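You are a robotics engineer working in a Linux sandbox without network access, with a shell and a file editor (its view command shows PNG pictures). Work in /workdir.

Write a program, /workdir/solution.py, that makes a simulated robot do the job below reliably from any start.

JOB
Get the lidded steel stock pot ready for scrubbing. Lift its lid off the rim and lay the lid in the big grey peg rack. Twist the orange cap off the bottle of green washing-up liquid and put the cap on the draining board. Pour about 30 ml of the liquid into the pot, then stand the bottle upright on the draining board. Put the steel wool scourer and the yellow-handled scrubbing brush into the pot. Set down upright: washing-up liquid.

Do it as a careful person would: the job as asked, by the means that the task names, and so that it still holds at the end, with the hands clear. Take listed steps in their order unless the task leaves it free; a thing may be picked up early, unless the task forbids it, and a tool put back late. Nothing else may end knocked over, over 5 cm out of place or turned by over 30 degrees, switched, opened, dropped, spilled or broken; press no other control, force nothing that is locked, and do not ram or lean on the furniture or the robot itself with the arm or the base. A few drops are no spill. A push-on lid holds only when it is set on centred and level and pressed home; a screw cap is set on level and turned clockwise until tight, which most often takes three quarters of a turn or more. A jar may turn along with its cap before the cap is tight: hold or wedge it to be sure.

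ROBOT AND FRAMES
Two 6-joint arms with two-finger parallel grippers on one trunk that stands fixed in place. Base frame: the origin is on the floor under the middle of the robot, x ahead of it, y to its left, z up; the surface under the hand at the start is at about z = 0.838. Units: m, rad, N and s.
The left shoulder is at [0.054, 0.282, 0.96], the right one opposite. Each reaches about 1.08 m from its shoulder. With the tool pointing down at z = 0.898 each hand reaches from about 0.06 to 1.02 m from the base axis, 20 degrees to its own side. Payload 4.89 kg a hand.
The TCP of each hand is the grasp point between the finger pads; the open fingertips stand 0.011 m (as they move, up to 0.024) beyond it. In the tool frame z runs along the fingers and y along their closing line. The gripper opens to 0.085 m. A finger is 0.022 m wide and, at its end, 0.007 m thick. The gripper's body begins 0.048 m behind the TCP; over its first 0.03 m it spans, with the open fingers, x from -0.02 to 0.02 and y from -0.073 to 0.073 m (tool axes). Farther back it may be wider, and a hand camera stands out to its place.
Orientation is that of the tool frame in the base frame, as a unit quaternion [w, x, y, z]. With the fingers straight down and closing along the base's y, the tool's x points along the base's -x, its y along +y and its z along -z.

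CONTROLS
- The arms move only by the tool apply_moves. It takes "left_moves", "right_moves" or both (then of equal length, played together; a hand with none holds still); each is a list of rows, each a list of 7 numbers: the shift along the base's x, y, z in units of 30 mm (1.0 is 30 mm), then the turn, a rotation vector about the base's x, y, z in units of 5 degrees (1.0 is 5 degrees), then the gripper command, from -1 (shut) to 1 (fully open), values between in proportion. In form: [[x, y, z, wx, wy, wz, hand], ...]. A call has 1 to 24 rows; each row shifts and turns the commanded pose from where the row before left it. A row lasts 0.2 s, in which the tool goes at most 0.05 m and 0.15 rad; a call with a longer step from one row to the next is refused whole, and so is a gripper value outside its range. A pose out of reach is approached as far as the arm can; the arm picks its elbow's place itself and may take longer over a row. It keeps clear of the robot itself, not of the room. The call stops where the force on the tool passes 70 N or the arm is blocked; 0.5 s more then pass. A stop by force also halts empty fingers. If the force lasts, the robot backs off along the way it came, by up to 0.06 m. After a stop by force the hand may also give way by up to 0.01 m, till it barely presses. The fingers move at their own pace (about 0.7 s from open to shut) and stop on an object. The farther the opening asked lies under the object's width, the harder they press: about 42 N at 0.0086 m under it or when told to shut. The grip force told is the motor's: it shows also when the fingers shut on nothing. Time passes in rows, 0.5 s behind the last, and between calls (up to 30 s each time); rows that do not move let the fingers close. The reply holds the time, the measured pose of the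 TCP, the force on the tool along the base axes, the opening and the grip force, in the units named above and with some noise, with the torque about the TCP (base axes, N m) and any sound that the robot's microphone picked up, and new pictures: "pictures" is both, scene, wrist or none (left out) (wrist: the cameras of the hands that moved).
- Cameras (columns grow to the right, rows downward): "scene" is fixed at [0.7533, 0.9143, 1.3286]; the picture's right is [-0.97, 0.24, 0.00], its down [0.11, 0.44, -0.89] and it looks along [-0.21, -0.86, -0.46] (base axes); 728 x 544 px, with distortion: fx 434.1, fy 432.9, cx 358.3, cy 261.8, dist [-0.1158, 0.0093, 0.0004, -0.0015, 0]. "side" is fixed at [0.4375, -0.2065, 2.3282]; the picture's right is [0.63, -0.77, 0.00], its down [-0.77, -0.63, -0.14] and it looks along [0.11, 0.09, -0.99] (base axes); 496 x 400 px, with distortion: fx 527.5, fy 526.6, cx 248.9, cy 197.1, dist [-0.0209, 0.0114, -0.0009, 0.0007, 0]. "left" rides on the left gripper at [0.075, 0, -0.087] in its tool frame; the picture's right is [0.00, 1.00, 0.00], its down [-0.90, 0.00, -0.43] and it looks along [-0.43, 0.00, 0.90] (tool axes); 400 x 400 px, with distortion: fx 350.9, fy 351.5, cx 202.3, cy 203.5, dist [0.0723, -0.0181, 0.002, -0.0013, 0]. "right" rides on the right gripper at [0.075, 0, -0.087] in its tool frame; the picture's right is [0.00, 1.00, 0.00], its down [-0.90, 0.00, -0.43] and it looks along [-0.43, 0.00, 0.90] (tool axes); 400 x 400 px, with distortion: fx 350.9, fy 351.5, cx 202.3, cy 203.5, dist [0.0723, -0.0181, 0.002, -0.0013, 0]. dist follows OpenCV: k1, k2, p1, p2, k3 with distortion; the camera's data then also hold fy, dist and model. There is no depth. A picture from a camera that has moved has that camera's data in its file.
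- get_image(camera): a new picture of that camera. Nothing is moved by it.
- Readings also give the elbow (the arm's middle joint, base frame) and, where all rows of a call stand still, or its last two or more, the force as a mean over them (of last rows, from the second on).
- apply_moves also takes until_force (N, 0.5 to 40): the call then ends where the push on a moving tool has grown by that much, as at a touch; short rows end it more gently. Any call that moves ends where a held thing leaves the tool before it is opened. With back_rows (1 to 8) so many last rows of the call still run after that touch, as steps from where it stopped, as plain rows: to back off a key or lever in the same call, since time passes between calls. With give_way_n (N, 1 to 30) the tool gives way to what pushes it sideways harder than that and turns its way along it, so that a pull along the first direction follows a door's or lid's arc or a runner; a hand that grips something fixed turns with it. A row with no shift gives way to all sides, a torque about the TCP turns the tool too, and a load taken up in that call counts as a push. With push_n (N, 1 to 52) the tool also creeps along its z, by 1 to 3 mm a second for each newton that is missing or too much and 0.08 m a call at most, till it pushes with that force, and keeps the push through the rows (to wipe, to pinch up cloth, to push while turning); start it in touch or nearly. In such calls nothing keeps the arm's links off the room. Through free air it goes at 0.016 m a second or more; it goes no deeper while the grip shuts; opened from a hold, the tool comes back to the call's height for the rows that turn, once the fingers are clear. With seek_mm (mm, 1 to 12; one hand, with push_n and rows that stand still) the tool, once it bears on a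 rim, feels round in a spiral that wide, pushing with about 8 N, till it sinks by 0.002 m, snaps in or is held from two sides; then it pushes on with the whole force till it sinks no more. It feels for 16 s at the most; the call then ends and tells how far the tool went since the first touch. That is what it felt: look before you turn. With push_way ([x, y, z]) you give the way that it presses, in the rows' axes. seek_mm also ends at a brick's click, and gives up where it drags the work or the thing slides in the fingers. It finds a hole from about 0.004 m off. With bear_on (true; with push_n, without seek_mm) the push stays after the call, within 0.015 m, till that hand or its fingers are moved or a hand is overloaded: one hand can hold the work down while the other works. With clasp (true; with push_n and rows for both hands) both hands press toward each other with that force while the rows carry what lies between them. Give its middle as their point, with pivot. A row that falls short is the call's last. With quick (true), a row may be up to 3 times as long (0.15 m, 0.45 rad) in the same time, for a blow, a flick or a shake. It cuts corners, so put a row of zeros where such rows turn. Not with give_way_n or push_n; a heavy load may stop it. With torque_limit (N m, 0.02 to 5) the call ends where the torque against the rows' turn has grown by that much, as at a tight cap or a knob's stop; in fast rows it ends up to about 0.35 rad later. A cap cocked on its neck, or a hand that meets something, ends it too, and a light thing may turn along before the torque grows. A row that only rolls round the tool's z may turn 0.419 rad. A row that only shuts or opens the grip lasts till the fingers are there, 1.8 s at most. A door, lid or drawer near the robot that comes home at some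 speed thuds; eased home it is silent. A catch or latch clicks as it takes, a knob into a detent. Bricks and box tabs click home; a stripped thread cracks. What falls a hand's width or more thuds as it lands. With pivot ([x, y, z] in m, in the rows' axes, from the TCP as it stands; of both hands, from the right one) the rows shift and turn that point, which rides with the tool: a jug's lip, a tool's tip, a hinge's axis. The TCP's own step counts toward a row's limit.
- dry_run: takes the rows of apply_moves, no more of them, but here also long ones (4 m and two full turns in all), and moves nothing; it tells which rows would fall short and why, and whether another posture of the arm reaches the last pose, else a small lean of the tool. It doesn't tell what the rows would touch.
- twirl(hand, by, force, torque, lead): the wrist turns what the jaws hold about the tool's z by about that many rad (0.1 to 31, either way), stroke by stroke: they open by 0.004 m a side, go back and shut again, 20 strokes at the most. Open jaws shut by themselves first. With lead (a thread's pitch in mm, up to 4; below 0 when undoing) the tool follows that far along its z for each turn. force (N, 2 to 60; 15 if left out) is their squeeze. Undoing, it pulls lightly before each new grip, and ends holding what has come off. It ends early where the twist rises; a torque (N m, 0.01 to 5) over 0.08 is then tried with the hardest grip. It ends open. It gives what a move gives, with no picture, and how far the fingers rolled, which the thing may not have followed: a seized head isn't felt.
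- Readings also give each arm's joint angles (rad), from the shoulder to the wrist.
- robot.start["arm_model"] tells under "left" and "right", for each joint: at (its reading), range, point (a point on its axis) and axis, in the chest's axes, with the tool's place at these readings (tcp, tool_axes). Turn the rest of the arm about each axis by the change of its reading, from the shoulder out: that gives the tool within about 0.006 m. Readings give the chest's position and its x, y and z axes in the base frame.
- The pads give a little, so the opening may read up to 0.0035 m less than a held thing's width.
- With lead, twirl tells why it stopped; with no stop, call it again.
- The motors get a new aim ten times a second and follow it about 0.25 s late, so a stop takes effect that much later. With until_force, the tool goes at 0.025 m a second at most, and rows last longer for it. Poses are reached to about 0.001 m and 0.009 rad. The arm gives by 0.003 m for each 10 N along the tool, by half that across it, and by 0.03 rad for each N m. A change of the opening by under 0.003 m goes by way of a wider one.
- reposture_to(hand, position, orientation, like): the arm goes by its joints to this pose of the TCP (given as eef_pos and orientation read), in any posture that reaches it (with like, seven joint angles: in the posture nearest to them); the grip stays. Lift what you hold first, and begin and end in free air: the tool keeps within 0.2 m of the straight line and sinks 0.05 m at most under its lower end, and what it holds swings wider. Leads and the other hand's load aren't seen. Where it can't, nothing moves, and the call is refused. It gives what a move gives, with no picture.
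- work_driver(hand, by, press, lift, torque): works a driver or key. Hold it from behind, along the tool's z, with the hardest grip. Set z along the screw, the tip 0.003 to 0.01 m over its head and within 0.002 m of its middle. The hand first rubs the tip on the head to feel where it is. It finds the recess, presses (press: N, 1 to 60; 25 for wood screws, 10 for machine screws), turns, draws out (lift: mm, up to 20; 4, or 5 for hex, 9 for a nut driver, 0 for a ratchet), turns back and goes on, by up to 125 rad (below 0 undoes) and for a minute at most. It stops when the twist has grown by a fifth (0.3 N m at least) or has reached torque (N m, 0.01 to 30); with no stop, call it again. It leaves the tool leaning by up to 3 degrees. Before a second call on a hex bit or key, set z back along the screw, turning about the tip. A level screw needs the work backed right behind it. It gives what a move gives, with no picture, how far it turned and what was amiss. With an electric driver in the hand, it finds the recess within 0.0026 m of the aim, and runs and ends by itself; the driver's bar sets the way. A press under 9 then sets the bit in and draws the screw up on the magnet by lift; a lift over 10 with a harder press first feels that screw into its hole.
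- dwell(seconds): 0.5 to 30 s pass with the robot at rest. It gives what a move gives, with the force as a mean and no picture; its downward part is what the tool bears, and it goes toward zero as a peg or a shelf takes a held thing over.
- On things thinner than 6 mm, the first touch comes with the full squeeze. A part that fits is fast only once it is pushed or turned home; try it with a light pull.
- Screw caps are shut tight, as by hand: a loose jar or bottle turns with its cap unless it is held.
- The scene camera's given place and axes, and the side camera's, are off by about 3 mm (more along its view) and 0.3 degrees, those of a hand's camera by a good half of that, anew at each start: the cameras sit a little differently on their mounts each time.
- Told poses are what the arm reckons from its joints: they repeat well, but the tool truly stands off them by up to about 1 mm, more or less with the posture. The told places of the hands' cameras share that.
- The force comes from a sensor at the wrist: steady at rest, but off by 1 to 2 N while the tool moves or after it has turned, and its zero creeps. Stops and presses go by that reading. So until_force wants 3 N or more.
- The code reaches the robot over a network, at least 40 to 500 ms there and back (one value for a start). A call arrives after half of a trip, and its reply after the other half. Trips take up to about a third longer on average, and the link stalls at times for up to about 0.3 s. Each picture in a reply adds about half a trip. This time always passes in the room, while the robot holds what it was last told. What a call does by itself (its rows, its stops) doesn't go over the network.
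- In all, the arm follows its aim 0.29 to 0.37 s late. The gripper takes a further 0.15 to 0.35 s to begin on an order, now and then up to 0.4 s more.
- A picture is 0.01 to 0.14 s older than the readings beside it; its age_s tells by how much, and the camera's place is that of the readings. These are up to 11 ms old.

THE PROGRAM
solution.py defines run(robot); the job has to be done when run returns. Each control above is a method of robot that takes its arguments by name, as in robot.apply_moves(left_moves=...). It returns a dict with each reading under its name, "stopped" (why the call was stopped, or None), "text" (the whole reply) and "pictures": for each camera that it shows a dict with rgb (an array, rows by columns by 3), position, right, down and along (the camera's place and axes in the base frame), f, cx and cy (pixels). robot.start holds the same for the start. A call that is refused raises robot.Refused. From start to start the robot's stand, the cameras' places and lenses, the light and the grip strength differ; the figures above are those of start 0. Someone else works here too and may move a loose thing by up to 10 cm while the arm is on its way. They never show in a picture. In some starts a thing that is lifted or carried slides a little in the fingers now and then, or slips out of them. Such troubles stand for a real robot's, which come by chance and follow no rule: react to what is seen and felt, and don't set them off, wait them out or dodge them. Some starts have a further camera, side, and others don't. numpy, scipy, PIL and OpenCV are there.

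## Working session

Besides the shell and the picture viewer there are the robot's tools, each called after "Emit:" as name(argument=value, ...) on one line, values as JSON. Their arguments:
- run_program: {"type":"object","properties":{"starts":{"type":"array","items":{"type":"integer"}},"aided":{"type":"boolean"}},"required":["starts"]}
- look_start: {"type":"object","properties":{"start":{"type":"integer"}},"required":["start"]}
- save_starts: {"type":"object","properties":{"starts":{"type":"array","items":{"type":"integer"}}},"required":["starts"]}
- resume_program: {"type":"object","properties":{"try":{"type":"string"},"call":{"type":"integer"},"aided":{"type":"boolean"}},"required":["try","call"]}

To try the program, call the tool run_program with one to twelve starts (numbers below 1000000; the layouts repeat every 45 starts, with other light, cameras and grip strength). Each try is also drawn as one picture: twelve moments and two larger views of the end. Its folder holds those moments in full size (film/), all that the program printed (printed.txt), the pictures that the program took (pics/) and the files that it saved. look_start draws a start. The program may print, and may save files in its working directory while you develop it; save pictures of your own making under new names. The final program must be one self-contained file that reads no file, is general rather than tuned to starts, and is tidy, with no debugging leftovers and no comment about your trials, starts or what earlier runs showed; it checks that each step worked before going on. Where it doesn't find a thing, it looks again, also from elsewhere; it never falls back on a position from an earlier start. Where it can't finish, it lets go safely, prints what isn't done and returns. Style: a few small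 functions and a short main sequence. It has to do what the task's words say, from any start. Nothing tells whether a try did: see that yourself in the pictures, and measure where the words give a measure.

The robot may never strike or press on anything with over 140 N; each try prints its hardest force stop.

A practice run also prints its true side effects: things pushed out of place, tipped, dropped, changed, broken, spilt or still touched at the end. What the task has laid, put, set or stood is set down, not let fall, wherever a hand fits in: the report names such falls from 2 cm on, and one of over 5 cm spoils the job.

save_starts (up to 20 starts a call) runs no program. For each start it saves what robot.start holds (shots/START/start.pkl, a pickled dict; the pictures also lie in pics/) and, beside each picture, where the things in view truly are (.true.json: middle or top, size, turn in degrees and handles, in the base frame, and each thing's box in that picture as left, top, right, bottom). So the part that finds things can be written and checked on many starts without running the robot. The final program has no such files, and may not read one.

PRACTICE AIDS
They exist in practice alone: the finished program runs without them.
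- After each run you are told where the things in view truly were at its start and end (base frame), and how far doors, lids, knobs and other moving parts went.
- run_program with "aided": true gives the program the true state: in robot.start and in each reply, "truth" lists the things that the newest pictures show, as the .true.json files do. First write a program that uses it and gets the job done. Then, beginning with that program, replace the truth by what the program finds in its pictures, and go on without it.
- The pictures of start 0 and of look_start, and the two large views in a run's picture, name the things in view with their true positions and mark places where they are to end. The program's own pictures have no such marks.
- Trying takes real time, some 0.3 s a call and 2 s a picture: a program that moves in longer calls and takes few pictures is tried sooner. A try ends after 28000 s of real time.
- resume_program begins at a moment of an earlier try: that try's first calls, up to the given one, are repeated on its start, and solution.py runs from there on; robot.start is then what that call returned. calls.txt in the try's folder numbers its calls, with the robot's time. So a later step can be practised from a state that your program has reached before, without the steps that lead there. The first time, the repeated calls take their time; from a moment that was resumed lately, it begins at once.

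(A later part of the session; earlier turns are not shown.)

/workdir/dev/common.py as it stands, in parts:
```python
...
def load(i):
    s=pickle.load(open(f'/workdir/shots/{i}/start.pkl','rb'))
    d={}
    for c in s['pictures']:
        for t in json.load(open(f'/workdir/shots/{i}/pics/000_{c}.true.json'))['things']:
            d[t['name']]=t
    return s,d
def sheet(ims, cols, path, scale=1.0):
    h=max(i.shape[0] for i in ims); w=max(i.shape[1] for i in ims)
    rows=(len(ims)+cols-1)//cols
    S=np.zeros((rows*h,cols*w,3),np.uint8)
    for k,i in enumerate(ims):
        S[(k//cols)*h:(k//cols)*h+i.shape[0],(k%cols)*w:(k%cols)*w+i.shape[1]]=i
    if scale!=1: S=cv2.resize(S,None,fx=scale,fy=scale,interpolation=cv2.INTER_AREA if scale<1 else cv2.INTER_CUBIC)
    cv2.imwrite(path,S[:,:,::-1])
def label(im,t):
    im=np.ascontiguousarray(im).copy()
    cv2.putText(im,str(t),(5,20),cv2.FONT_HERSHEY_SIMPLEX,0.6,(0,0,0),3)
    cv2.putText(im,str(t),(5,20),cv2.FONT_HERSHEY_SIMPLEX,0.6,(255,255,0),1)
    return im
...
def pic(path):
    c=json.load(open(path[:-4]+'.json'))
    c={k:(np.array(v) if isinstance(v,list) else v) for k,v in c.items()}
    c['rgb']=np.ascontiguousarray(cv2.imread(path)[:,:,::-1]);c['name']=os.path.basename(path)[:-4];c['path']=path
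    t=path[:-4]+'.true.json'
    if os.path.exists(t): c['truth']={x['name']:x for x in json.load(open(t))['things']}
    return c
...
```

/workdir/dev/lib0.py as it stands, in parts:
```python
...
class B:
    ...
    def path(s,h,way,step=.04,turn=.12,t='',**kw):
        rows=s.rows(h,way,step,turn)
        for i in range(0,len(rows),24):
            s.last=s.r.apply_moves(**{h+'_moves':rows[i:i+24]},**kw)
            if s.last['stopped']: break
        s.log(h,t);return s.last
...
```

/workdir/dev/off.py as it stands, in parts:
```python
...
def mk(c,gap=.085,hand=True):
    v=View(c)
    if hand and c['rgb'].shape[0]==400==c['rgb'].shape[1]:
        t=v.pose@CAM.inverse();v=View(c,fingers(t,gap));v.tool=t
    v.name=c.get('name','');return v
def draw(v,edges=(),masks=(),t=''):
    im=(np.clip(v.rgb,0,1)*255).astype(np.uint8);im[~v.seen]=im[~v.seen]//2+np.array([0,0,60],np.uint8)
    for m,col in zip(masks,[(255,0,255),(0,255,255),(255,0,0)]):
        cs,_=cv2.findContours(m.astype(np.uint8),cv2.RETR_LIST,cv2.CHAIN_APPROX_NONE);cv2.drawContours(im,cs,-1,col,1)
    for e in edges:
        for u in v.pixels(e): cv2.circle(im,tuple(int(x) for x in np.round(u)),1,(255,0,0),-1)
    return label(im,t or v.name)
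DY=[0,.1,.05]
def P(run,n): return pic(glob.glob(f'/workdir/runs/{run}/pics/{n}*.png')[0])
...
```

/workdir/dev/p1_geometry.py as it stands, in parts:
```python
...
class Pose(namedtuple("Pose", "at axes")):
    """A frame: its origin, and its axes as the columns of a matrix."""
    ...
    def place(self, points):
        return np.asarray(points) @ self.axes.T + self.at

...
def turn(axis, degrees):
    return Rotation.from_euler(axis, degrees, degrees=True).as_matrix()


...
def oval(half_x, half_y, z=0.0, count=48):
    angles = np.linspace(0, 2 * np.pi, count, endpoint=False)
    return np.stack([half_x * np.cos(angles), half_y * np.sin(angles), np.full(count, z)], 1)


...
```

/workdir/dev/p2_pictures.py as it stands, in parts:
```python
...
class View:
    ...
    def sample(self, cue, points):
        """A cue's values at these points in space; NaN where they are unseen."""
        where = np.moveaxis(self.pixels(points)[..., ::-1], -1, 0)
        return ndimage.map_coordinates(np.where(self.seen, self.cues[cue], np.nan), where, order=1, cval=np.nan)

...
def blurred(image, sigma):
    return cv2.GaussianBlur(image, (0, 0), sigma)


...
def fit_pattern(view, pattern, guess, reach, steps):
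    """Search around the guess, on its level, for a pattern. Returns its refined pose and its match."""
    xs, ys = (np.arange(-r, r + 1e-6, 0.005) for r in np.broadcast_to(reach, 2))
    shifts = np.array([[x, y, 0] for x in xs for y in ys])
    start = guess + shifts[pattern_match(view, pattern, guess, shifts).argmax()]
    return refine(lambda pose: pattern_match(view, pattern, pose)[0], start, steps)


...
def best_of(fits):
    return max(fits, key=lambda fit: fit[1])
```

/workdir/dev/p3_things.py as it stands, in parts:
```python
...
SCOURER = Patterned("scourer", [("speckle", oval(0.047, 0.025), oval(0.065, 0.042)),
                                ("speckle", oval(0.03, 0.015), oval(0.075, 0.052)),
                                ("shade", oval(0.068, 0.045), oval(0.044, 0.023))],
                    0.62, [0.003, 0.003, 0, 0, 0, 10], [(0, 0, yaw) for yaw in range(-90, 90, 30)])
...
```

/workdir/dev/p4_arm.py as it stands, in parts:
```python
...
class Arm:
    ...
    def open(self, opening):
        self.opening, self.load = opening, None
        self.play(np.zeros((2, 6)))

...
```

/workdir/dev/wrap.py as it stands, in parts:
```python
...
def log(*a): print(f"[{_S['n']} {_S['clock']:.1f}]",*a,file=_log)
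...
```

```bash
cd /workdir/dev; for s in 0 3 4 5 6 9 8 13 12 1; do echo "## $s"; grep -h 'TIP\|tipped\|POURED\|LEVEL\|=====' ../runs/014_start$s/log.txt | sed 's/^\[[0-9]* /[/' | tr '\n' ' '; echo; done
```

```text
## 0
[0.0] ===== find_rack real 0 [5.8] ===== lay_lid real 8 [42.6] ===== remove_cap real 77 [49.8] LEVEL 0.1127 [125.5] ===== pour real 259 [144.1] LEVEL 0.1124 [160.6] TIP 98 1.857 real 321 [164.0] tipped real 390 [181.3] LEVEL 0.1071 [181.3] POURED 19.99199999999988 real 433 [199.5] LEVEL 0.1071 [216.2] TIP 98 1.5 real 500 [219.2] tipped real 551 [236.6] LEVEL 0.1042 [236.6] POURED 30.34499999999983 real 602 [244.4] ===== end real 617 
## 3
[0.0] ===== find_rack real 0 [7.8] ===== lay_lid real 10 [52.0] ===== remove_cap real 85 [61.1] LEVEL 0.1125 [148.1] ===== pour real 280 [169.5] LEVEL 0.1124 [189.3] TIP 98 1.5 real 350 [192.6] tipped real 398 [214.1] LEVEL 0.1095 [214.1] POURED 10.70999999999996 real 442 [236.7] LEVEL 0.1097 [256.4] TIP 98 1.857 real 519 [260.1] tipped real 603 [281.1] LEVEL 0.1039 [281.1] POURED 30.70199999999984 real 647 [290.9] ===== end real 661 
## 4
[0.0] ===== find_rack real 0 [5.9] ===== lay_lid real 9 [40.9] ===== remove_cap real 74 [47.6] LEVEL 0.1119 [123.4] ===== pour real 260 [140.3] LEVEL 0.1117 [155.9] TIP 95 1.6 real 319 [158.8] tipped real 377 [175.9] LEVEL 0.1085 [175.9] POURED 12.137999999999902 real 423 [193.5] LEVEL 0.1083 [208.9] TIP 95 2.2 real 489 [212.7] tipped real 577 [229.1] LEVEL 0.0988 [229.1] POURED 46.766999999999705 real 630 [236.8] ===== end real 647 
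## 5
[0.0] ===== find_rack real 0 [6.4] ===== lay_lid real 10 [45.5] ===== remove_cap real 77 [53.7] LEVEL 0.1118 [136.1] ===== pour real 257 [155.3] LEVEL 0.112 [173.7] TIP 95 2.2 real 322 [177.7] tipped real 398 [197.0] LEVEL 0.1034 [197.0] POURED 29.987999999999868 real 444 [217.3] LEVEL 0.1034 [235.6] TIP 95 1.6 real 514 [238.8] tipped real 590 [258.0] LEVEL 0.1 [258.0] POURED 42.12599999999977 real 637 [266.6] ===== end real 652 
## 6
[0.0] ===== find_rack real 0 [5.9] ===== lay_lid real 9 [41.9] ===== remove_cap real 73 [48.6] LEVEL 0.1139 [122.4] ===== pour real 236 [139.4] LEVEL 0.114 [155.3] TIP 104 1.857 real 295 [158.6] tipped real 355 [175.6] LEVEL 0.1079 [175.6] POURED 21.41999999999987 real 397 [193.0] LEVEL 0.1078 [209.0] TIP 104 1.7 real 463 [212.2] tipped real 532 [228.9] LEVEL 0.1035 [228.9] POURED 37.12799999999977 real 572 [236.3] ===== end real 585 
## 9
[0.0] ===== find_rack real 0 [5.4] ===== lay_lid real 8 [39.0] ===== remove_cap real 70 [45.6] LEVEL 0.1119 [117.9] ===== pour real 235 [134.6] LEVEL 0.1121 [149.9] TIP 98 1.4 real 294 [152.6] tipped real 342 [168.9] LEVEL 0.1095 [168.9] POURED 8.567999999999948 real 383 [186.1] LEVEL 0.1095 [201.4] TIP 98 1.3 real 444 [204.1] tipped real 494 [220.5] LEVEL 0.1079 [220.5] POURED 14.279999999999914 real 535 [237.7] LEVEL 0.1076 [252.7] TIP 98 2.2 real 601 [256.4] tipped real 653 [273.1] LEVEL 0.0999 [273.1] POURED 42.83999999999974 real 694 [280.4] ===== end real 706 
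## 8
[0.0] ===== find_rack real 0 [6.3] ===== lay_lid real 9 [41.4] ===== remove_cap real 71 [47.8] LEVEL 0.1132 [121.4] ===== pour real 235 [138.7] LEVEL 0.1132 [154.8] TIP 98 1.7 real 296 [157.9] tipped real 348 [174.6] LEVEL 0.1085 [174.6] POURED 16.778999999999886 real 389 [181.7] ===== fetch_brush real 403 [230.9] ===== put_scourer real 492 [288.4] ===== put_brush real 675 [338.1] ===== end real 960 
## 13
[0.0] ===== find_rack real 0 [5.3] ===== lay_lid real 8 [39.9] ===== remove_cap real 73 [46.4] LEVEL 0.1103 [121.0] ===== pour real 254 [137.7] LEVEL 0.1103 [153.6] TIP 98 1.7 real 314 [156.7] tipped real 375 [173.2] LEVEL 0.1054 [173.2] POURED 17.492999999999856 real 421 [180.3] ===== fetch_brush real 435 [230.2] ===== put_scourer real 521 [284.6] ===== put_brush real 710 [334.7] ===== end real 812 
## 12
[0.0] ===== find_rack real 0 [5.8] ===== lay_lid real 8 [39.9] ===== remove_cap real 69 [46.5] LEVEL 0.1114 [120.2] ===== pour real 230 [138.6] LEVEL 0.1115 [175.6] LEVEL 0.1113 [175.6] POURED 0.3569999999999607 real 325 [193.3] LEVEL 0.1113 [230.2] LEVEL 0.1114 [230.2] POURED 0.0 real 410 [247.7] LEVEL 0.1114 [263.1] TIP 98 1.7 real 467 [266.2] tipped real 540 [283.1] LEVEL 0.1067 [283.1] POURED 16.778999999999886 real 583 [290.4] ===== fetch_brush real 597 [341.7] ===== put_scourer real 677 [497.6] ===== put_brush real 1039 [551.5] ===== end real 1163 
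## 1
[0.0] ===== find_rack real 0 [7.1] ===== lay_lid real 10 [50.0] ===== remove_cap real 85 [58.3] LEVEL 0.1111 [142.4] ===== pour real 286 [163.2] LEVEL 0.1109 [181.7] TIP 98 1.7 real 355 [185.2] tipped real 418 [204.8] LEVEL 0.1064 [204.8] POURED 16.778999999999886 real 464 [213.9] ===== fetch_brush real 481 [275.1] ===== put_scourer real 588 [346.4] ===== put_brush real 789 [406.8] ===== end real 924 
```

```bash
cd /workdir/dev; ./lg 014_start12 put_scourer end | cut -c1-170
```

```text
[183 341.7] ===== put_scourer real 677
[184 342.8] mv l [0.5, 0.3404, 1.2199] F [-1.7, 5.3, 1.6] gap 0.0851  
[185 344.3] mv l [0.5978, 0.3131, 1.1304] F [-1.9, 5.1, 1.9] gap 0.0851  
[186 345.8] mv l [0.5973, 0.3129, 1.0005] F [-2.1, 5.6, 1.6] gap 0.0851  
[187 345.8] FIND open pot ok 0.83 [0.5981 0.3132 0.7512] yaw -0.3 tilt 3.3
[188 350.0] mv l [0.5975, 0.3131, 1.1299] F [-2.0, 5.5, 1.5] gap 0.0851  
[189 352.5] mv l [0.6617, 0.0344, 1.1374] F [-2.5, 5.9, 2.3] gap 0.0851  
[190 352.5] FIND scourer ok 0.72 [0.7895 0.0081 0.857 ] yaw -24.0 tilt 0.0
[191 355.7] mv l [0.7897, 0.0403, 1.1031] F [-1.4, 3.2, 1.2] gap 0.0851  
[192 357.2] mv l [0.7894, 0.0206, 0.9756] F [-1.1, 3.8, 1.6] gap 0.0851  
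[193 357.2] FIND scourer ok 0.75 [0.8053 0.0131 0.857 ] yaw -2.9 tilt 0.0
[194 359.6] mv l [0.8051, 0.0262, 0.9747] F [-2.5, 4.7, 1.6] gap 0.0851  
[195 359.6] FIND scourer ok 0.75 [0.8045 0.0133 0.857 ] yaw 0.3 tilt 0.0
[196 361.8] mv l [0.8044, 0.0189, 0.9161] F [-2.2, 4.9, 1.6] gap 0.0851  
[197 361.8] FIND scourer ok 0.76 [0.8055 0.0131 0.857 ] yaw -1.8 tilt 0.0
[198 366.3] mv l [0.8058, 0.0109, 0.8654] F [-0.2, -0.7, -0.1] gap 0.0851  
[199 368.3] mv l [0.8059, 0.0111, 0.8659] F [0.0, -0.6, 2.3] gap 0.0646  
[200 370.2]   TRUE steel wool scourer [0.8, 0.026, 0.978] 0.0 1
[200 370.2] mv l [0.8058, 0.0284, 0.9894] F [0.2, -0.1, -0.9] gap 0.0643  
[201 371.7]   TRUE steel wool scourer [0.8, 0.125, 0.978] 0.0 1
[201 371.7] mv l [0.8058, 0.1271, 0.99] F [-0.1, -0.5, -0.5] gap 0.0643  
[202 371.7] FIND pot's rim ok 0.59 [0.5959 0.3152 0.7512] yaw -0.3 tilt 3.3
[203 374.3]   TRUE steel wool scourer [0.592, 0.263, 0.979] 1.0 3
[203 374.3] mv l [0.5985, 0.2653, 0.99] F [0.7, -0.8, -0.9] gap 0.0643  
[204 376.0]   TRUE steel wool scourer [0.601, 0.267, 0.796] 1.0 3
[204 376.0] mv l [0.6071, 0.2698, 0.8072] F [-0.2, -0.7, -0.6] gap 0.0643  
[205 381.6]   TRUE steel wool scourer [0.605, 0.269, 0.699] 1.0 3
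[205 381.6] mv l [0.6116, 0.2718, 0.7106] F [0.0, 0.2, -0.4] gap 0.0643  
[206 387.1]   TRUE steel wool scourer [0.61, 0.272, 0.604] 1.0 3
[206 387.1] mv l [0.6164, 0.2744, 0.6151] F [0.1, 0.2, 0.2] gap 0.0643  
[207 389.7]   TRUE steel wool scourer [0.611, 0.273, 0.574] 1.0 2
[207 389.7] mv l [0.6181, 0.2751, 0.5855] F [-0.3, -0.4, 1.2] gap 0.064 STOP  10 (left hand): TOUCH
[208 391.2]   TRUE steel wool scourer [0.607, 0.271, 0.574] 16.0 3
[208 391.2] mv l [0.6181, 0.2751, 0.5855] F [0.2, 0.1, 0.0] gap 0.0768  
[209 392.3]   TRUE steel wool scourer [0.627, 0.267, 0.575] 2.0 5
[209 392.3] mv l [0.6191, 0.2824, 0.6243] F [0.2, 0.0, -0.5] gap 0.0768  
[210 394.3]   TRUE steel wool scourer [0.619, 0.261, 0.574] 13.0 4
[210 394.3] mv l [0.6081, 0.2765, 0.8442] F [-0.1, -0.1, -0.4] gap 0.0768  
[211 396.6]   TRUE steel wool scourer [0.595, 0.255, 0.572] 22.0 3
[211 396.6] mv l [0.6085, 0.2766, 1.1297] F [0.4, -0.3, -0.9] gap 0.0768  
[212 397.9]   TRUE steel wool scourer [0.59, 0.256, 0.571] 22.0 3
[212 397.9] mv l [0.5984, 0.3134, 1.13] F [0.1, 0.6, -0.4] gap 0.0768  
[213 399.4] mv l [0.5975, 0.3125, 1.0006] F [0.0, 0.6, 0.1] gap 0.0768  
[214 399.4] FIND scourer MISS 0.60 [0.5409 0.2872 0.5825] yaw 67.3 tilt 3.3
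[215 402.2] mv l [0.5977, 0.313, 1.1305] F [0.4, 0.9, -0.6] gap 0.0768  
[216 404.2] mv l [0.5185, 0.3128, 1.1294] F [0.2, 1.0, -0.4] gap 0.0768  
[217 405.6] mv l [0.5184, 0.3127, 1.0221] F [0.1, 0.4, 0.1] gap 0.0768  
[218 405.6] FIND scourer MISS 0.57 [0.5327 0.2822 0.5825] yaw 58.8 tilt 3.3
[219 407.9] mv l [0.5187, 0.3131, 1.1287] F [-0.2, 0.1, -0.5] gap 0.0768  
[220 410.3] mv l [0.6564, 0.3632, 1.1309] F [0.6, 0.8, -0.7] gap 0.0768  
[221 411.6] mv l [0.6584, 0.3631, 1.0207] F [0.4, 0.4, 0.0] gap 0.0768  
[222 411.6] FIND scourer MISS 0.61 [0.5416 0.2906 0.5825] yaw 59.6 tilt 3.3
[223 414.6] mv l [0.6591, 0.3636, 1.1297] F [-0.2, 0.8, -0.3] gap 0.0768  
[224 416.3] mv l [0.5673, 0.2628, 1.1299] F [0.5, 0.5, -0.4] gap 0.0768  
[225 417.6] mv l [0.5688, 0.2635, 1.0404] F [0.0, 0.2, 0.4] gap 0.0768  
[226 417.6] FIND scourer MISS 0.61 [0.5418 0.2601 0.5825] yaw -64.0 tilt 3.3
[226 417.6] TROUBLE the scourer is not to be seen
[227 420.3] dwell l [0.5687, 0.2635, 1.0406] F [-0.3, 0.3, 0.1] gap 0.0768  
[228 421.2] mv r [0.3201, -0.33, 1.1995] F [6.1, 4.1, 1.8] gap 0.0448  
[229 422.8] dwell l [0.5688, 0.2634, 1.0406] F [0.1, 0.2, -0.2] gap 0.0768  
[230 428.1] mv l [0.5921, 0.2632, 1.1282] F [0.0, 0.2, 0.0] gap 0.0768  
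[231 429.0] mv l [0.5921, 0.2633, 1.1302] F [-0.1, 0.5, 0.0] gap 0.0768  
[232 430.6] mv l [0.4999, 0.3403, 1.2196] F [-0.1, -0.1, -0.4] gap 0.0768  
[233 432.1] mv l [0.4998, 0.34, 1.2199] F [-0.6, 0.1, 0.1] gap 0.0851  
[234 433.6] mv l [0.5982, 0.3133, 1.1296] F [0.3, -0.4, 0.0] gap 0.0851  
[235 435.1] mv l [0.5981, 0.3127, 1.0012] F [0.5, 0.1, 0.4] gap 0.0851  
[236 435.1] FIND open pot ok 0.79 [0.5981 0.3134 0.7512] yaw -0.4 tilt 3.2
[237 439.3] mv l [0.598, 0.3131, 1.1302] F [0.0, 0.6, -0.3] gap 0.0851  
[238 441.6] mv l [0.6623, 0.0337, 1.1367] F [-0.8, 0.2, 0.5] gap 0.0851  
[239 441.6] FIND scourer MISS 0.30 [ 0.668  -0.0599  0.857 ] yaw 20.6 tilt 0.0
[240 444.2] mv l [0.5821, 0.0361, 1.1571] F [-0.5, -0.3, 0.1] gap 0.0851  
[241 444.2] FIND scourer MISS 0.37 [0.6556 0.0298 0.857 ] yaw 9.2 tilt 0.0
[242 446.8] mv l [0.7218, 0.0849, 1.1565] F [-1.1, 0.2, 0.5] gap 0.0851  
[243 446.8] FIND scourer MISS 0.38 [0.642  0.0279 0.857 ] yaw 11.6 tilt 0.0
[244 450.2] mv l [0.6332, -0.0149, 1.1768] F [-0.8, -0.1, 0.8] gap 0.0851  
[245 450.2] FIND scourer MISS 0.29 [ 0.657  -0.0482  0.857 ] yaw -12.5 tilt 0.0
[245 450.2] TROUBLE the scourer is not to be seen
[246 453.9] mv l [0.7104, 0.2487, 1.1308] F [-0.4, 0.0, -0.2] gap 0.0851  
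[247 455.4] mv l [0.7105, 0.2486, 0.9969] F [0.3, 0.5, -0.2] gap 0.0851  
[248 455.4] FIND scourer ok 0.68 [0.5392 0.2873 0.577 ] yaw 53.9 tilt 0.0
[249 458.9] mv l [0.7107, 0.2488, 1.0002] F [0.1, 0.2, 0.0] gap 0.0851  
[250 461.1] mv l [0.5394, 0.3185, 0.9997] F [-2.0, 2.4, 1.2] gap 0.0851  
[251 462.8] mv l [0.5393, 0.3183, 0.8244] F [-2.0, 2.6, 1.1] gap 0.0851  
[252 464.4] mv l [0.5414, 0.3044, 0.7106] F [-2.2, 2.4, 2.3] gap 0.0851 STOP  4 (left hand): the force on the tool passed its limit at 70 N (the readings are from after t
[253 464.4] FIND scourer ok 0.68 [0.5777 0.2516 0.577 ] yaw -0.2 tilt 0.0
[254 467.7] mv l [0.5785, 0.2651, 0.6952] F [-0.4, 0.3, 0.9] gap 0.0851  
[255 467.7] FIND scourer ok 0.64 [0.5355 0.2813 0.577 ] yaw 60.4 tilt 0.0
[256 471.1]   TRUE stock pot [0.582, 0.319, 0.649] 7.0 3
[256 471.1]   TRUE steel wool scourer [0.575, 0.255, 0.572] 29.0 3
[256 471.1] mv l [0.5359, 0.2951, 0.6952] F [1.1, 3.4, 1.0] gap 0.0851  
[257 471.1] FIND scourer ok 0.67 [0.5638 0.2481 0.577 ] yaw 7.3 tilt 0.0
[258 474.5]   TRUE stock pot [0.584, 0.316, 0.649] 6.0 3
[258 474.5] mv l [0.5637, 0.2617, 0.6954] F [0.0, 2.3, 1.1] gap 0.0851  
[259 474.5] FIND scourer ok 0.66 [0.5642 0.247  0.577 ] yaw 11.0 tilt 0.0
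[260 476.9]   TRUE stock pot [0.579, 0.299, 0.649] 10.0 3
[260 476.9]   TRUE steel wool scourer [0.575, 0.236, 0.57] 32.0 3
[260 476.9] mv l [0.5649, 0.2526, 0.6372] F [0.9, 4.6, 4.9] gap 0.0851  
[261 476.9] FIND scourer ok 0.67 [0.565  0.2318 0.577 ] yaw 7.5 tilt 0.0
[262 478.7]   TRUE stock pot [0.576, 0.283, 0.649] 9.0 3
[262 478.7]   TRUE steel wool scourer [0.57, 0.221, 0.57] 31.0 3
[262 478.7] mv l [0.5637, 0.2374, 0.634] F [0.3, 5.6, 3.1] gap 0.0851  
[263 478.7] FIND scourer ok 0.69 [0.5622 0.2173 0.577 ] yaw 7.9 tilt 0.0
[264 480.6] mv l [0.5637, 0.2361, 0.6328] F [-0.5, 0.7, -0.8] gap 0.0851 STOP  2 (left hand): TOUCH
[264 480.6] TROUBLE the left hand fell short:  2 (left hand): TOUCH
[265 482.2] dwell l [0.5637, 0.2365, 0.6339] F [0.6, 2.3, -1.4] gap 0.0848  
[266 483.1] mv r [0.3201, -0.3299, 1.1995] F [5.7, 4.1, 2.0] gap 0.0448  
[267 484.7] dwell l [0.5637, 0.2365, 0.6339] F [0.8, 2.4, -1.4] gap 0.0848  
[268 490.0] mv l [0.5637, 0.2476, 0.7234] F [0.2, 0.1, 0.3] gap 0.0851  
[269 492.9] mv l [0.5636, 0.2479, 1.1303] F [0.3, 0.3, -0.3] gap 0.0851  
[270 494.6] mv l [0.4999, 0.3397, 1.2199] F [-0.1, -0.7, 0.6] gap 0.0851  
[271 496.1] mv l [0.5979, 0.313, 1.1298] F [0.5, -0.1, 0.0] gap 0.0851  
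[272 497.6] mv l [0.5983, 0.3134, 1.0014] F [0.5, -0.5, 0.5] gap 0.0851  
[273 497.6] FIND scourer ok 0.62 [0.5982 0.2481 0.5825] yaw 110.2 tilt 3.2
[273 497.6] ===== put_brush real 1039
[274 499.7] mv l [0.5984, 0.3134, 1.0007] F [0.6, 0.0, 0.5] gap 0.0851  
[275 499.7] FIND open pot ok 0.83 [0.5711 0.2798 0.7495] yaw -0.4 tilt 1.7
[276 503.3] mv l [0.5706, 0.2798, 0.9997] F [1.3, 0.0, 0.3] gap 0.0851  
[277 503.3] FIND open pot ok 0.79 [0.5703 0.2792 0.748 ] yaw -0.4 tilt 2.4
[278 506.7] mv l [0.5707, 0.28, 0.9998] F [1.1, 0.1, 0.3] gap 0.0451  
[279 508.2] mv l [0.5708, 0.2801, 1.1303] F [0.7, 0.1, -0.5] gap 0.0451  
[280 511.4] mv l [0.4191, 0.0423, 1.1297] F [3.0, -4.5, -1.5] gap 0.0451  
[281 512.7] mv l [0.4207, 0.0426, 1.0383] F [2.6, -4.4, -1.1] gap 0.0451  
[282 512.7] FIND brush ok 0.87 [0.4193 0.041  0.84  ] yaw -90.3 tilt 0.0
[283 513.9] mv l [0.4189, 0.0416, 1.0374] F [2.8, -4.2, -1.2] gap 0.0451  
[284 513.9] FIND brush ok 0.87 [0.4188 0.0411 0.84  ] yaw -90.1 tilt 0.0
[285 515.4] mv l [0.4192, 0.0413, 0.9686] F [2.8, -4.5, -1.1] gap 0.0451  
[286 515.4] FIND brush ok 0.91 [0.4188 0.0408 0.84  ] yaw -90.1 tilt 0.0
[287 519.3] mv l [0.4191, 0.0412, 0.9125] F [0.0, 0.4, -0.1] gap 0.0451  
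[288 521.2] mv l [0.4191, 0.0413, 0.9125] F [-0.4, 0.1, 0.1] gap 0.0256  
[289 523.1]   TRUE scrubbing brush [0.419, 0.029, 1.001] -90.0 0
[289 523.1] mv l [0.4192, 0.0405, 1.0321] F [0.3, -0.2, -2.2] gap 0.0256  
[290 523.1] FIND pot's rim ok 0.42 [0.571  0.2791 0.748 ] yaw -0.4 tilt 2.4
[291 526.6]   TRUE scrubbing brush [0.575, 0.306, 1.009] 0.0 3
[291 526.6] mv l [0.566, 0.3053, 1.0408] F [-2.7, 3.7, -0.7] gap 0.0256  
[292 528.4]   TRUE scrubbing brush [0.582, 0.31, 0.824] 0.0 3
[292 528.4] mv l [0.5723, 0.3098, 0.8558] F [-2.9, 4.3, 0.0] gap 0.0256  
[293 534.0]   TRUE scrubbing brush [0.586, 0.313, 0.729] 0.0 3
[293 534.0] mv l [0.577, 0.3123, 0.7601] F [0.2, 0.3, -1.2] gap 0.0256  
[294 539.7]   TRUE scrubbing brush [0.591, 0.315, 0.633] 0.0 3
[294 539.7] mv l [0.5818, 0.3145, 0.6644] F [-0.6, -0.1, -1.2] gap 0.0256  
[295 542.1]   TRUE scrubbing brush [0.594, 0.316, 0.606] 0.0 2
[295 542.1] mv l [0.5842, 0.3152, 0.6376] F [0.2, -0.2, -1.1] gap 0.0256 STOP  9 (left hand): TOUCH
[296 543.9]   TRUE scrubbing brush [0.594, 0.315, 0.601] 0.0 3
[296 543.9] mv l [0.5839, 0.315, 0.6377] F [0.3, -0.2, 0.0] gap 0.0454  
[297 545.0] mv l [0.585, 0.3136, 0.6776] F [-0.1, -0.1, -0.3] gap 0.0454  
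[298 546.9] mv l [0.5763, 0.3096, 0.8969] F [0.2, 0.1, -0.5] gap 0.0454  
[299 548.8] mv l [0.576, 0.3101, 1.1306] F [-0.3, -0.2, 0.4] gap 0.0454  
[300 550.0] mv l [0.5711, 0.279, 1.1299] F [1.3, 0.6, -0.5] gap 0.0454  
[301 551.5] mv l [0.5704, 0.2792, 0.997] F [0.4, 0.1, 0.4] gap 0.0454  
[302 551.5] FIND brush ok 0.94 [0.5844 0.3146 0.5622] yaw 0.4 tilt 2.4
[302 551.5] ===== end real 1163
```

```bash
cd /workdir/dev; cat common.py | head -60; ls ../runs/014_start12/pics/*.png | sed 's/.*\///' | tr '\n' ' '; grep -h 'FIND scourer' ../runs/014_start{8,13,1}/log.txt
```

```text
import pickle, json, numpy as np, cv2, os
def load(i):
    s=pickle.load(open(f'/workdir/shots/{i}/start.pkl','rb'))
    d={}
    for c in s['pictures']:
        for t in json.load(open(f'/workdir/shots/{i}/pics/000_{c}.true.json'))['things']:
            d[t['name']]=t
    return s,d
def sheet(ims, cols, path, scale=1.0):
    h=max(i.shape[0] for i in ims); w=max(i.shape[1] for i in ims)
    rows=(len(ims)+cols-1)//cols
    S=np.zeros((rows*h,cols*w,3),np.uint8)
    for k,i in enumerate(ims):
        S[(k//cols)*h:(k//cols)*h+i.shape[0],(k%cols)*w:(k%cols)*w+i.shape[1]]=i
    if scale!=1: S=cv2.resize(S,None,fx=scale,fy=scale,interpolation=cv2.INTER_AREA if scale<1 else cv2.INTER_CUBIC)
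    cv2.imwrite(path,S[:,:,::-1])
def label(im,t):
    im=np.ascontiguousarray(im).copy()
    cv2.putText(im,str(t),(5,20),cv2.FONT_HERSHEY_SIMPLEX,0.6,(0,0,0),3)
    cv2.putText(im,str(t),(5,20),cv2.FONT_HERSHEY_SIMPLEX,0.6,(255,255,0),1)
    return im
def project(cam,P):
    P=np.atleast_2d(np.asarray(P,float))-cam['position']
    x=P@np.asarray(cam['right']);y=P@np.asarray(cam['down']);z=P@np.asarray(cam['along'])
    x=x/z;y=y/z;k1,k2,p1,p2,k3=cam.get('dist',[0]*5);r=x*x+y*y
    g=1+k1*r+k2*r*r+k3*r**3
    xd=x*g+2*p1*x*y+p2*(r+2*x*x);yd=y*g+p1*(r+2*y*y)+2*p2*x*y
    return np.stack([cam['f']*xd+cam['cx'],cam.get('fy',cam['f'])*yd+cam['cy']],1)
def rays(cam,uv):
    K=np.array([[cam['f'],0,cam['cx']],[0,cam.get('fy',cam['f']),cam['cy']],[0,0,1]])
    n=cv2.undistortPoints(np.asarray(uv,float).reshape(-1,1,2),K,np.asarray(cam.get('dist',[0]*5),float)).reshape(-1,2)
    d=n[:,:1]*np.asarray(cam['right'])+n[:,1:]*np.asarray(cam['down'])+np.asarray(cam['along'])
    return d/np.linalg.norm(d,axis=1,keepdims=True)
def onplane(cam,uv,z,ax=2):
    d=rays(cam,uv);p=np.asarray(cam['position'])
    return p+d*((z-p[ax])/d[:,ax])[:,None]
def tri(obs):
    A=np.zeros((3,3));b=np.zeros(3)
    for cam,uv in obs:
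        d=rays(cam,uv)[0];M=np.eye(3)-np.outer(d,d);A+=M;b+=M@np.asarray(cam['position'])
    return np.linalg.solve(A,b)
def crop(cam,P,r,size=400):
    u,v=project(cam,P)[0];d=np.linalg.norm(np.asarray(P)-cam['position']);h=r/d*cam['f']
    s=size/(2*h);M=np.array([[s,0,size/2-s*u],[0,s,size/2-s*v]])
    return cv2.warpAffine(cam['rgb'],M,(size,size),flags=cv2.INTER_CUBIC)
def gridded(im,s=2,step=50,box=None):
    x0,y0,x1,y1=box or (0,0,im.shape[1],im.shape[0])
    M=np.array([[s,0,-s*x0],[0,s,-s*y0]],float)
    o=cv2.warpAffine(im,M,(int(s*(x1-x0)),int(s*(y1-y0))),flags=cv2.INTER_CUBIC)
    for x in range((x0+step-1)//step*step,x1,step):
        for y in range((y0+step-1)//step*step,y1,step):
            cv2.drawMarker(o,(int(s*(x-x0)),int(s*(y-y0))),(255,0,0),cv2.MARKER_CROSS,7,1)
        cv2.putText(o,str(x),(int(s*(x-x0))-10,12),0,0.4,(255,0,0),1)
    for y in range((y0+step-1)//step*step,y1,step):
        cv2.putText(o,str(y),(2,int(s*(y-y0))+4),0,0.4,(255,0,0),1)
    return o
import glob
def pic(path):
    c=json.load(open(path[:-4]+'.json'))
    c={k:(np.array(v) if isinstance(v,list) else v) for k,v in c.items()}
000_left.png 000_right.png 000_scene.png 000_side.png 003_right.png 007_left.png 009_left.png 012_left.png 033_left.png 037_left.png 039_left.png 040_left.png 048_right.png 050_right.png 072_right.png 079_left.png 084_left.png 086_left.png 087_left.png 108_left.png 110_left.png 111_left.png 115_left.png 120_left.png 122_left.png 123_left.png 142_left.png 144_left.png 145_left.png 150_left.png 154_left.png 156_left.png 157_left.png 163_scene.png 167_scene.png 177_left.png 179_left.png 180_left.png 184_left.png 190_right.png 192_right.png 194_right.png 203_right.png 214_right.png 220_left.png 224_left.png 227_left.png 229_left.png 231_left.png 237_scene.png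 250_left.png 254_left.png 258_left.png 263_left.png 273_left.png 277_left.png 279_left.png 281_left.png 283_left.png 286_left.png 292_left.png 294_left.png 296_left.png 298_left.png 300_left.png 302_left.png 313_left.png 315_left.png 317_left.png 322_left.png 324_left.png 326_left.png 331_scene.png 344_left.png [131 242.1] FIND scourer ok 0.72 [0.7891 0.0575 0.857 ] yaw -24.4 tilt 0.0 cpu 1.3
[134 246.5] FIND scourer ok 0.77 [0.8052 0.0637 0.857 ] yaw 4.2 tilt 0.0 cpu 1.2
[136 249.3] FIND scourer ok 0.79 [0.8059 0.0631 0.857 ] yaw 1.3 tilt 0.0 cpu 0.8
[138 251.4] FIND scourer ok 0.81 [0.8049 0.0641 0.857 ] yaw -0.1 tilt 0.0 cpu 1.1
[155 288.4] FIND scourer ok 0.67 [0.5726 0.3794 0.5774] yaw 9.1 tilt 3.1 cpu 1.1
[130 240.2] FIND scourer ok 0.72 [0.7879 0.1079 0.857 ] yaw -20.9 tilt 0.0 cpu 1.0
[133 244.4] FIND scourer ok 0.78 [0.7863 0.1089 0.857 ] yaw -21.0 tilt 0.0 cpu 1.2
[135 246.9] FIND scourer ok 0.79 [0.7943 0.1134 0.857 ] yaw -15.6 tilt 0.0 cpu 1.3
[152 284.6] FIND scourer ok 0.64 [0.6328 0.3792 0.5811] yaw 79.8 tilt 3.0 cpu 1.0
[131 288.0] FIND scourer ok 0.68 [0.7971 0.1103 0.857 ] yaw 8.0 tilt 0.0 cpu 1.3
[134 293.7] FIND scourer ok 0.75 [0.7868 0.1082 0.857 ] yaw -22.7 tilt 0.0 cpu 1.1
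[136 297.3] FIND scourer ok 0.77 [0.794  0.1137 0.857 ] yaw -16.3 tilt 0.0 cpu 1.0
[153 339.9] FIND scourer MISS 0.56 [0.617  0.3384 0.5804] yaw 39.3 tilt 3.1 cpu 1.0
[157 346.4] FIND scourer ok 0.62 [0.6219 0.3361 0.5804] yaw 30.2 tilt 3.1 cpu 0.8
```

```bash
cd /workdir/dev; cat > t14.py <<'E'
from off import *
ims=[label(P('014_start12',n)['rgb'],'12/'+n) for n in('220','229','250','254','258','263')]
for s in (8,13,1):
    fs=sorted(glob.glob(f'/workdir/runs/014_start{s}/pics/*_left.png'))
    for f in (fs[-6],fs[-1]): ims.append(label(pic(f)['rgb'],f'{s}/{os.path.basename(f)[:3]}'))
sheet(ims,4,'/workdir/view/a1.png')
E
python t14.py
```

```text
(no output)
```

View /workdir/view/a1.png

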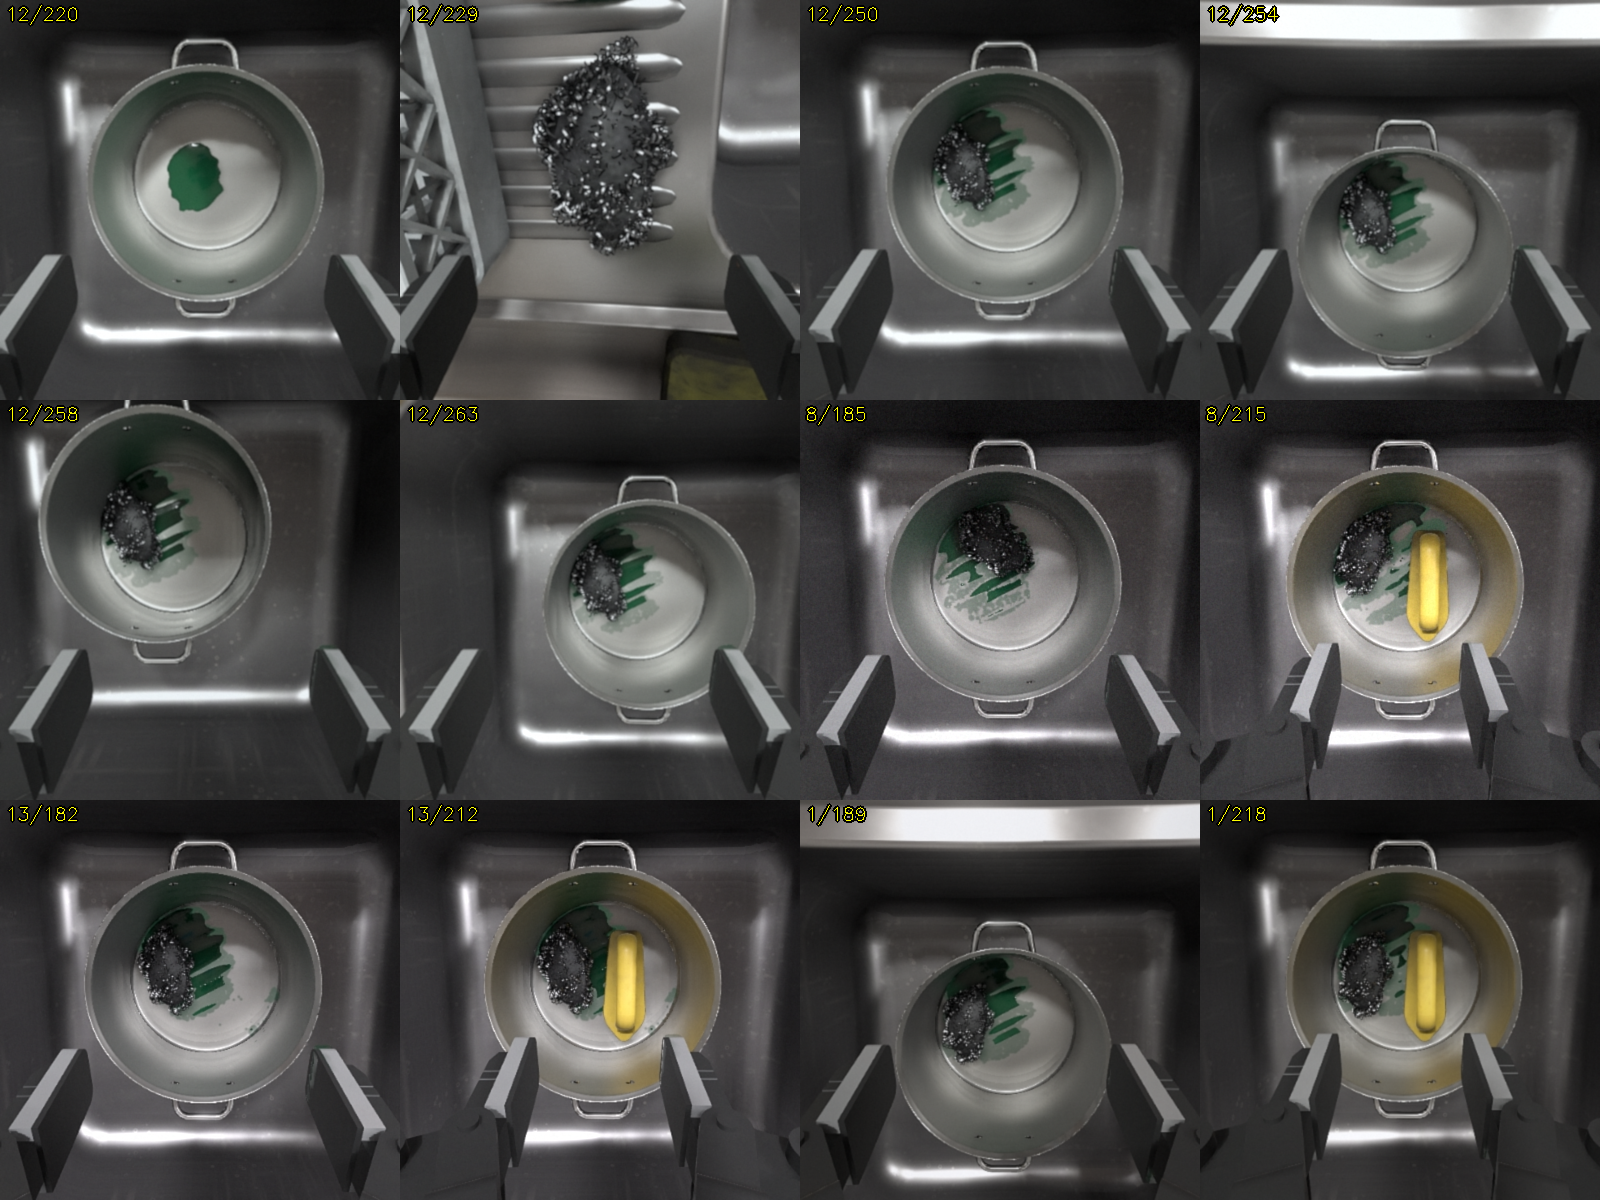

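```bash
cd /workdir/dev; cat > potpics.py <<'E'
from off import *
import re
def potpics(runs):
    out=[]
    for d in sorted(sum((glob.glob(f'/workdir/runs/{r}') for r in runs),[])):
        s=int(d.split('start')[1])
        for f in sorted(glob.glob(d+'/pics/*_left.png')):
            j=json.load(open(f[:-4]+'.json'))
            p=np.array(j['position']);a=np.array(j['along'])
            if abs(p[2]-1.1)<.06 and a[2]<-.97 and abs(p[1]-.315-DY[s%3])<.08:
                c=pic(f);c['name']=d[-12:].split('/')[-1].replace('start','')+'/'+os.path.basename(f)[:3];c['s']=s;c['file']=f;out.append(c)
    return out
E
cat > t15.py <<'E'
from potpics import *
cs=potpics(['014_*','013_start1','013_start10','013_start2'])
ims=[]
for c in cs:
    v=mk(c);floor=Pose([.609,.319+DY[c['s']%3],.577])
    if c['name'].startswith('14_12') and int(c['name'][-3:])>290: floor=Pose([.578,.284,.577])
    sh=np.log(blurred(v.rgb.max(2),0.8)+.06)
    th=cv2.morphologyEx(sh,cv2.MORPH_TOPHAT,np.ones((5,5)))
    g=np.array([[x,y,0] for x in np.arange(-.09,.091,.005) for y in np.arange(-.09,.091,.005) if np.hypot(x,y)<.085])
    v.cues['a']=blurred(th,10);v.cues['b']=blurred(v.cues['speckle'],10)
    a=v.sample('a',floor.place(g));b=v.sample('b',floor.place(g))
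    pose,m=best_of(fit_pattern(v,SCOURER.pattern,floor@Pose(axes=turn('z',y)),.08,SCOURER.steps) for y in range(-90,90,30))
    pat=[('speckle',oval(.03,.015),oval(.075,.052)),('speckle',oval(.015,.007),oval(.075,.052)),('green',oval(.075,.052),oval(.02,.01))]
    print(c['name'],f'old {m:.2f} tophat {np.nanmax(a):.3f} {np.nanmin(a):.3f} speck {np.nanmax(b):.2f} {np.nanmin(b):.2f}')
E
python t15.py
```

```text
013_1/009 old 0.70 tophat 0.028 0.000 speck -2.65 -4.11
013_1/082 old 0.24 tophat 0.015 0.000 speck -3.75 -4.03
013_1/147 old 0.24 tophat 0.015 0.000 speck -3.73 -4.05
013_1/177 old 0.73 tophat 0.099 0.000 speck -1.92 -4.03
013_1/180 old 0.74 tophat 0.107 0.000 speck -1.93 -4.04
013_1/205 old 0.73 tophat 0.096 0.001 speck -1.97 -3.78
013_10/009 old 0.69 tophat 0.030 0.000 speck -2.69 -4.04
013_10/079 old 0.20 tophat 0.009 0.001 speck -3.66 -3.95
013_10/144 old 0.24 tophat 0.009 0.001 speck -3.62 -3.95
013_10/174 old 0.73 tophat 0.098 0.001 speck -1.94 -3.95
013_10/177 old 0.72 tophat 0.097 0.001 speck -1.99 -3.94
013_10/204 old 0.72 tophat 0.094 0.002 speck -1.98 -3.74
013_2/009 old 0.70 tophat 0.030 0.001 speck -2.62 -4.10
013_2/079 old 0.24 tophat 0.017 0.002 speck -3.61 -3.90
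013_2/144 old 0.24 tophat 0.017 0.001 speck -3.61 -3.92
013_2/172 old 0.74 tophat 0.122 0.001 speck -1.76 -3.89
013_2/175 old 0.72 tophat 0.126 0.002 speck -1.79 -3.85
013_2/200 old 0.73 tophat 0.127 0.003 speck -1.80 -3.68
014_0/009 old 0.70 tophat 0.028 0.000 speck -2.69 -4.14
014_0/081 old 0.32 tophat 0.012 0.000 speck -3.67 -4.02
014_0/119 old 0.62 tophat 0.013 0.001 speck -2.96 -3.95
014_0/155 old 0.56 tophat 0.012 0.001 speck -2.94 -3.92
014_1/009 old 0.69 tophat 0.025 0.000 speck -2.68 -4.11
014_1/081 old 0.22 tophat 0.014 0.000 speck -3.75 -4.03
014_1/119 old 0.66 tophat 0.015 0.000 speck -2.93 -3.98
014_1/157 old 0.62 tophat 0.015 0.000 speck -3.00 -3.97
014_1/184 old 0.55 tophat 0.103 0.001 speck -1.93 -3.94
014_1/189 old 0.64 tophat 0.118 0.001 speck -1.86 -3.94
014_1/193 old 0.56 tophat 0.119 0.000 speck -1.82 -3.95
014_1/218 old 0.63 tophat 0.105 0.001 speck -1.89 -3.78
014_12/009 old 0.69 tophat 0.025 0.000 speck -2.72 -4.14
014_12/079 old 0.31 tophat 0.011 0.000 speck -3.72 -4.04
014_12/115 old 0.29 tophat 0.011 0.000 speck -3.70 -4.05
014_12/150 old 0.30 tophat 0.010 0.000 speck -3.70 -4.05
014_12/184 old 0.54 tophat 0.028 0.000 speck -2.95 -3.98
014_12/220 old 0.54 tophat 0.027 0.000 speck -2.96 -3.99
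014_12/250 old 0.60 tophat 0.085 0.001 speck -2.03 -3.95
014_12/254 old 0.57 tophat 0.082 0.001 speck -2.03 -3.96
014_12/258 old 0.61 tophat 0.088 0.002 speck -1.99 -3.88
014_12/263 old 0.59 tophat 0.079 0.000 speck -2.10 -3.96
014_12/273 old 0.59 tophat 0.081 0.000 speck -2.02 -4.02
014_12/286 old 0.68 tophat 0.108 0.001 speck -1.85 -3.91
014_12/313 old 0.63 tophat 0.082 0.001 speck -2.09 -4.00
014_12/315 old 0.64 tophat 0.080 0.001 speck -2.10 -4.00
014_12/317 old 0.61 tophat 0.075 0.000 speck -2.14 -4.00
014_12/344 old 0.68 tophat 0.075 0.001 speck -2.11 -3.84
014_13/009 old 0.69 tophat 0.026 0.000 speck -2.68 -4.13
014_13/079 old 0.23 tophat 0.014 0.000 speck -3.74 -4.03
014_13/117 old 0.66 tophat 0.015 0.001 speck -2.90 -3.92
014_13/154 old 0.65 tophat 0.015 0.000 speck -2.93 -3.93
014_13/182 old 0.65 tophat 0.109 0.001 speck -1.85 -3.80
014_13/184 old 0.63 tophat 0.109 0.001 speck -1.84 -3.82
014_13/212 old 0.71 tophat 0.109 0.001 speck -1.90 -3.77
014_3/009 old 0.67 tophat 0.022 0.001 speck -2.66 -4.02
014_3/082 old 0.25 tophat 0.014 0.001 speck -3.64 -3.94
014_3/119 old 0.67 tophat 0.019 0.001 speck -2.87 -3.85
014_3/155 old 0.56 tophat 0.014 0.001 speck -2.93 -3.87
014_4/009 old 0.70 tophat 0.027 0.000 speck -2.66 -4.12
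014_4/079 old 0.22 tophat 0.013 0.000 speck -3.71 -4.02
014_4/117 old 0.71 tophat 0.014 0.000 speck -2.89 -3.95
014_4/153 old 0.58 tophat 0.016 0.001 speck -2.89 -3.89
014_5/009 old 0.65 tophat 0.029 0.001 speck -2.62 -3.99
014_5/080 old 0.27 tophat 0.015 0.003 speck -3.45 -3.78
014_5/118 old 0.61 tophat 0.016 0.003 speck -2.84 -3.73
014_5/154 old 0.54 tophat 0.021 0.003 speck -2.75 -3.69
014_6/009 old 0.68 tophat 0.032 0.001 speck -2.54 -3.94
014_6/080 old 0.26 tophat 0.015 0.003 speck -3.36 -3.77
014_6/118 old 0.62 tophat 0.025 0.004 speck -2.79 -3.70
014_6/154 old 0.59 tophat 0.020 0.005 speck -2.75 -3.70
014_8/009 old 0.67 tophat 0.027 0.001 speck -2.66 -4.07
014_8/080 old 0.25 tophat 0.012 0.002 speck -3.53 -3.90
014_8/118 old 0.64 tophat 0.013 0.002 speck -2.87 -3.81
014_8/155 old 0.63 tophat 0.013 0.002 speck -2.88 -3.82
014_8/185 old 0.67 tophat 0.120 0.002 speck -1.81 -3.77
014_8/187 old 0.67 tophat 0.120 0.002 speck -1.81 -3.77
014_8/215 old 0.63 tophat 0.132 0.003 speck -1.77 -3.75
014_9/009 old 0.67 tophat 0.026 0.001 speck -2.67 -4.05
014_9/079 old 0.28 tophat 0.013 0.001 speck -3.61 -3.96
014_9/117 old 0.67 tophat 0.019 0.001 speck -2.91 -3.90
014_9/153 old 0.60 tophat 0.030 0.001 speck -2.86 -3.89
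014_9/187 old 0.54 tophat 0.013 0.002 speck -2.91 -3.86
```

```bash
cd /workdir/dev; cat > t16.py <<'E'
from potpics import *
def glitter(v):
    sh=v.cues['shade']/6
    ks=[np.ones((1,7)),np.ones((7,1)),np.eye(5),np.eye(5)[::-1]]
    th=np.min([cv2.morphologyEx(sh,cv2.MORPH_TOPHAT,k.astype(np.uint8)) for k in ks],0)
    return th
ims=[]
for run,n in(('014_start12','224'),('014_start12','227'),('014_start12','231'),('014_start12','250'),('014_start8','185'),('014_start6','154')):
    v=mk(P(run,n));g=glitter(v)
    c=np.log(blurred(g,4)+.006)
    ims+=[draw(v),cv2.applyColorMap(np.clip((c+5.2)*80,0,255).astype(np.uint8),cv2.COLORMAP_JET)[...,::-1]]
sheet(ims,4,'/workdir/view/a1.png')
E
python t16.py
```

```text
(no output)
```

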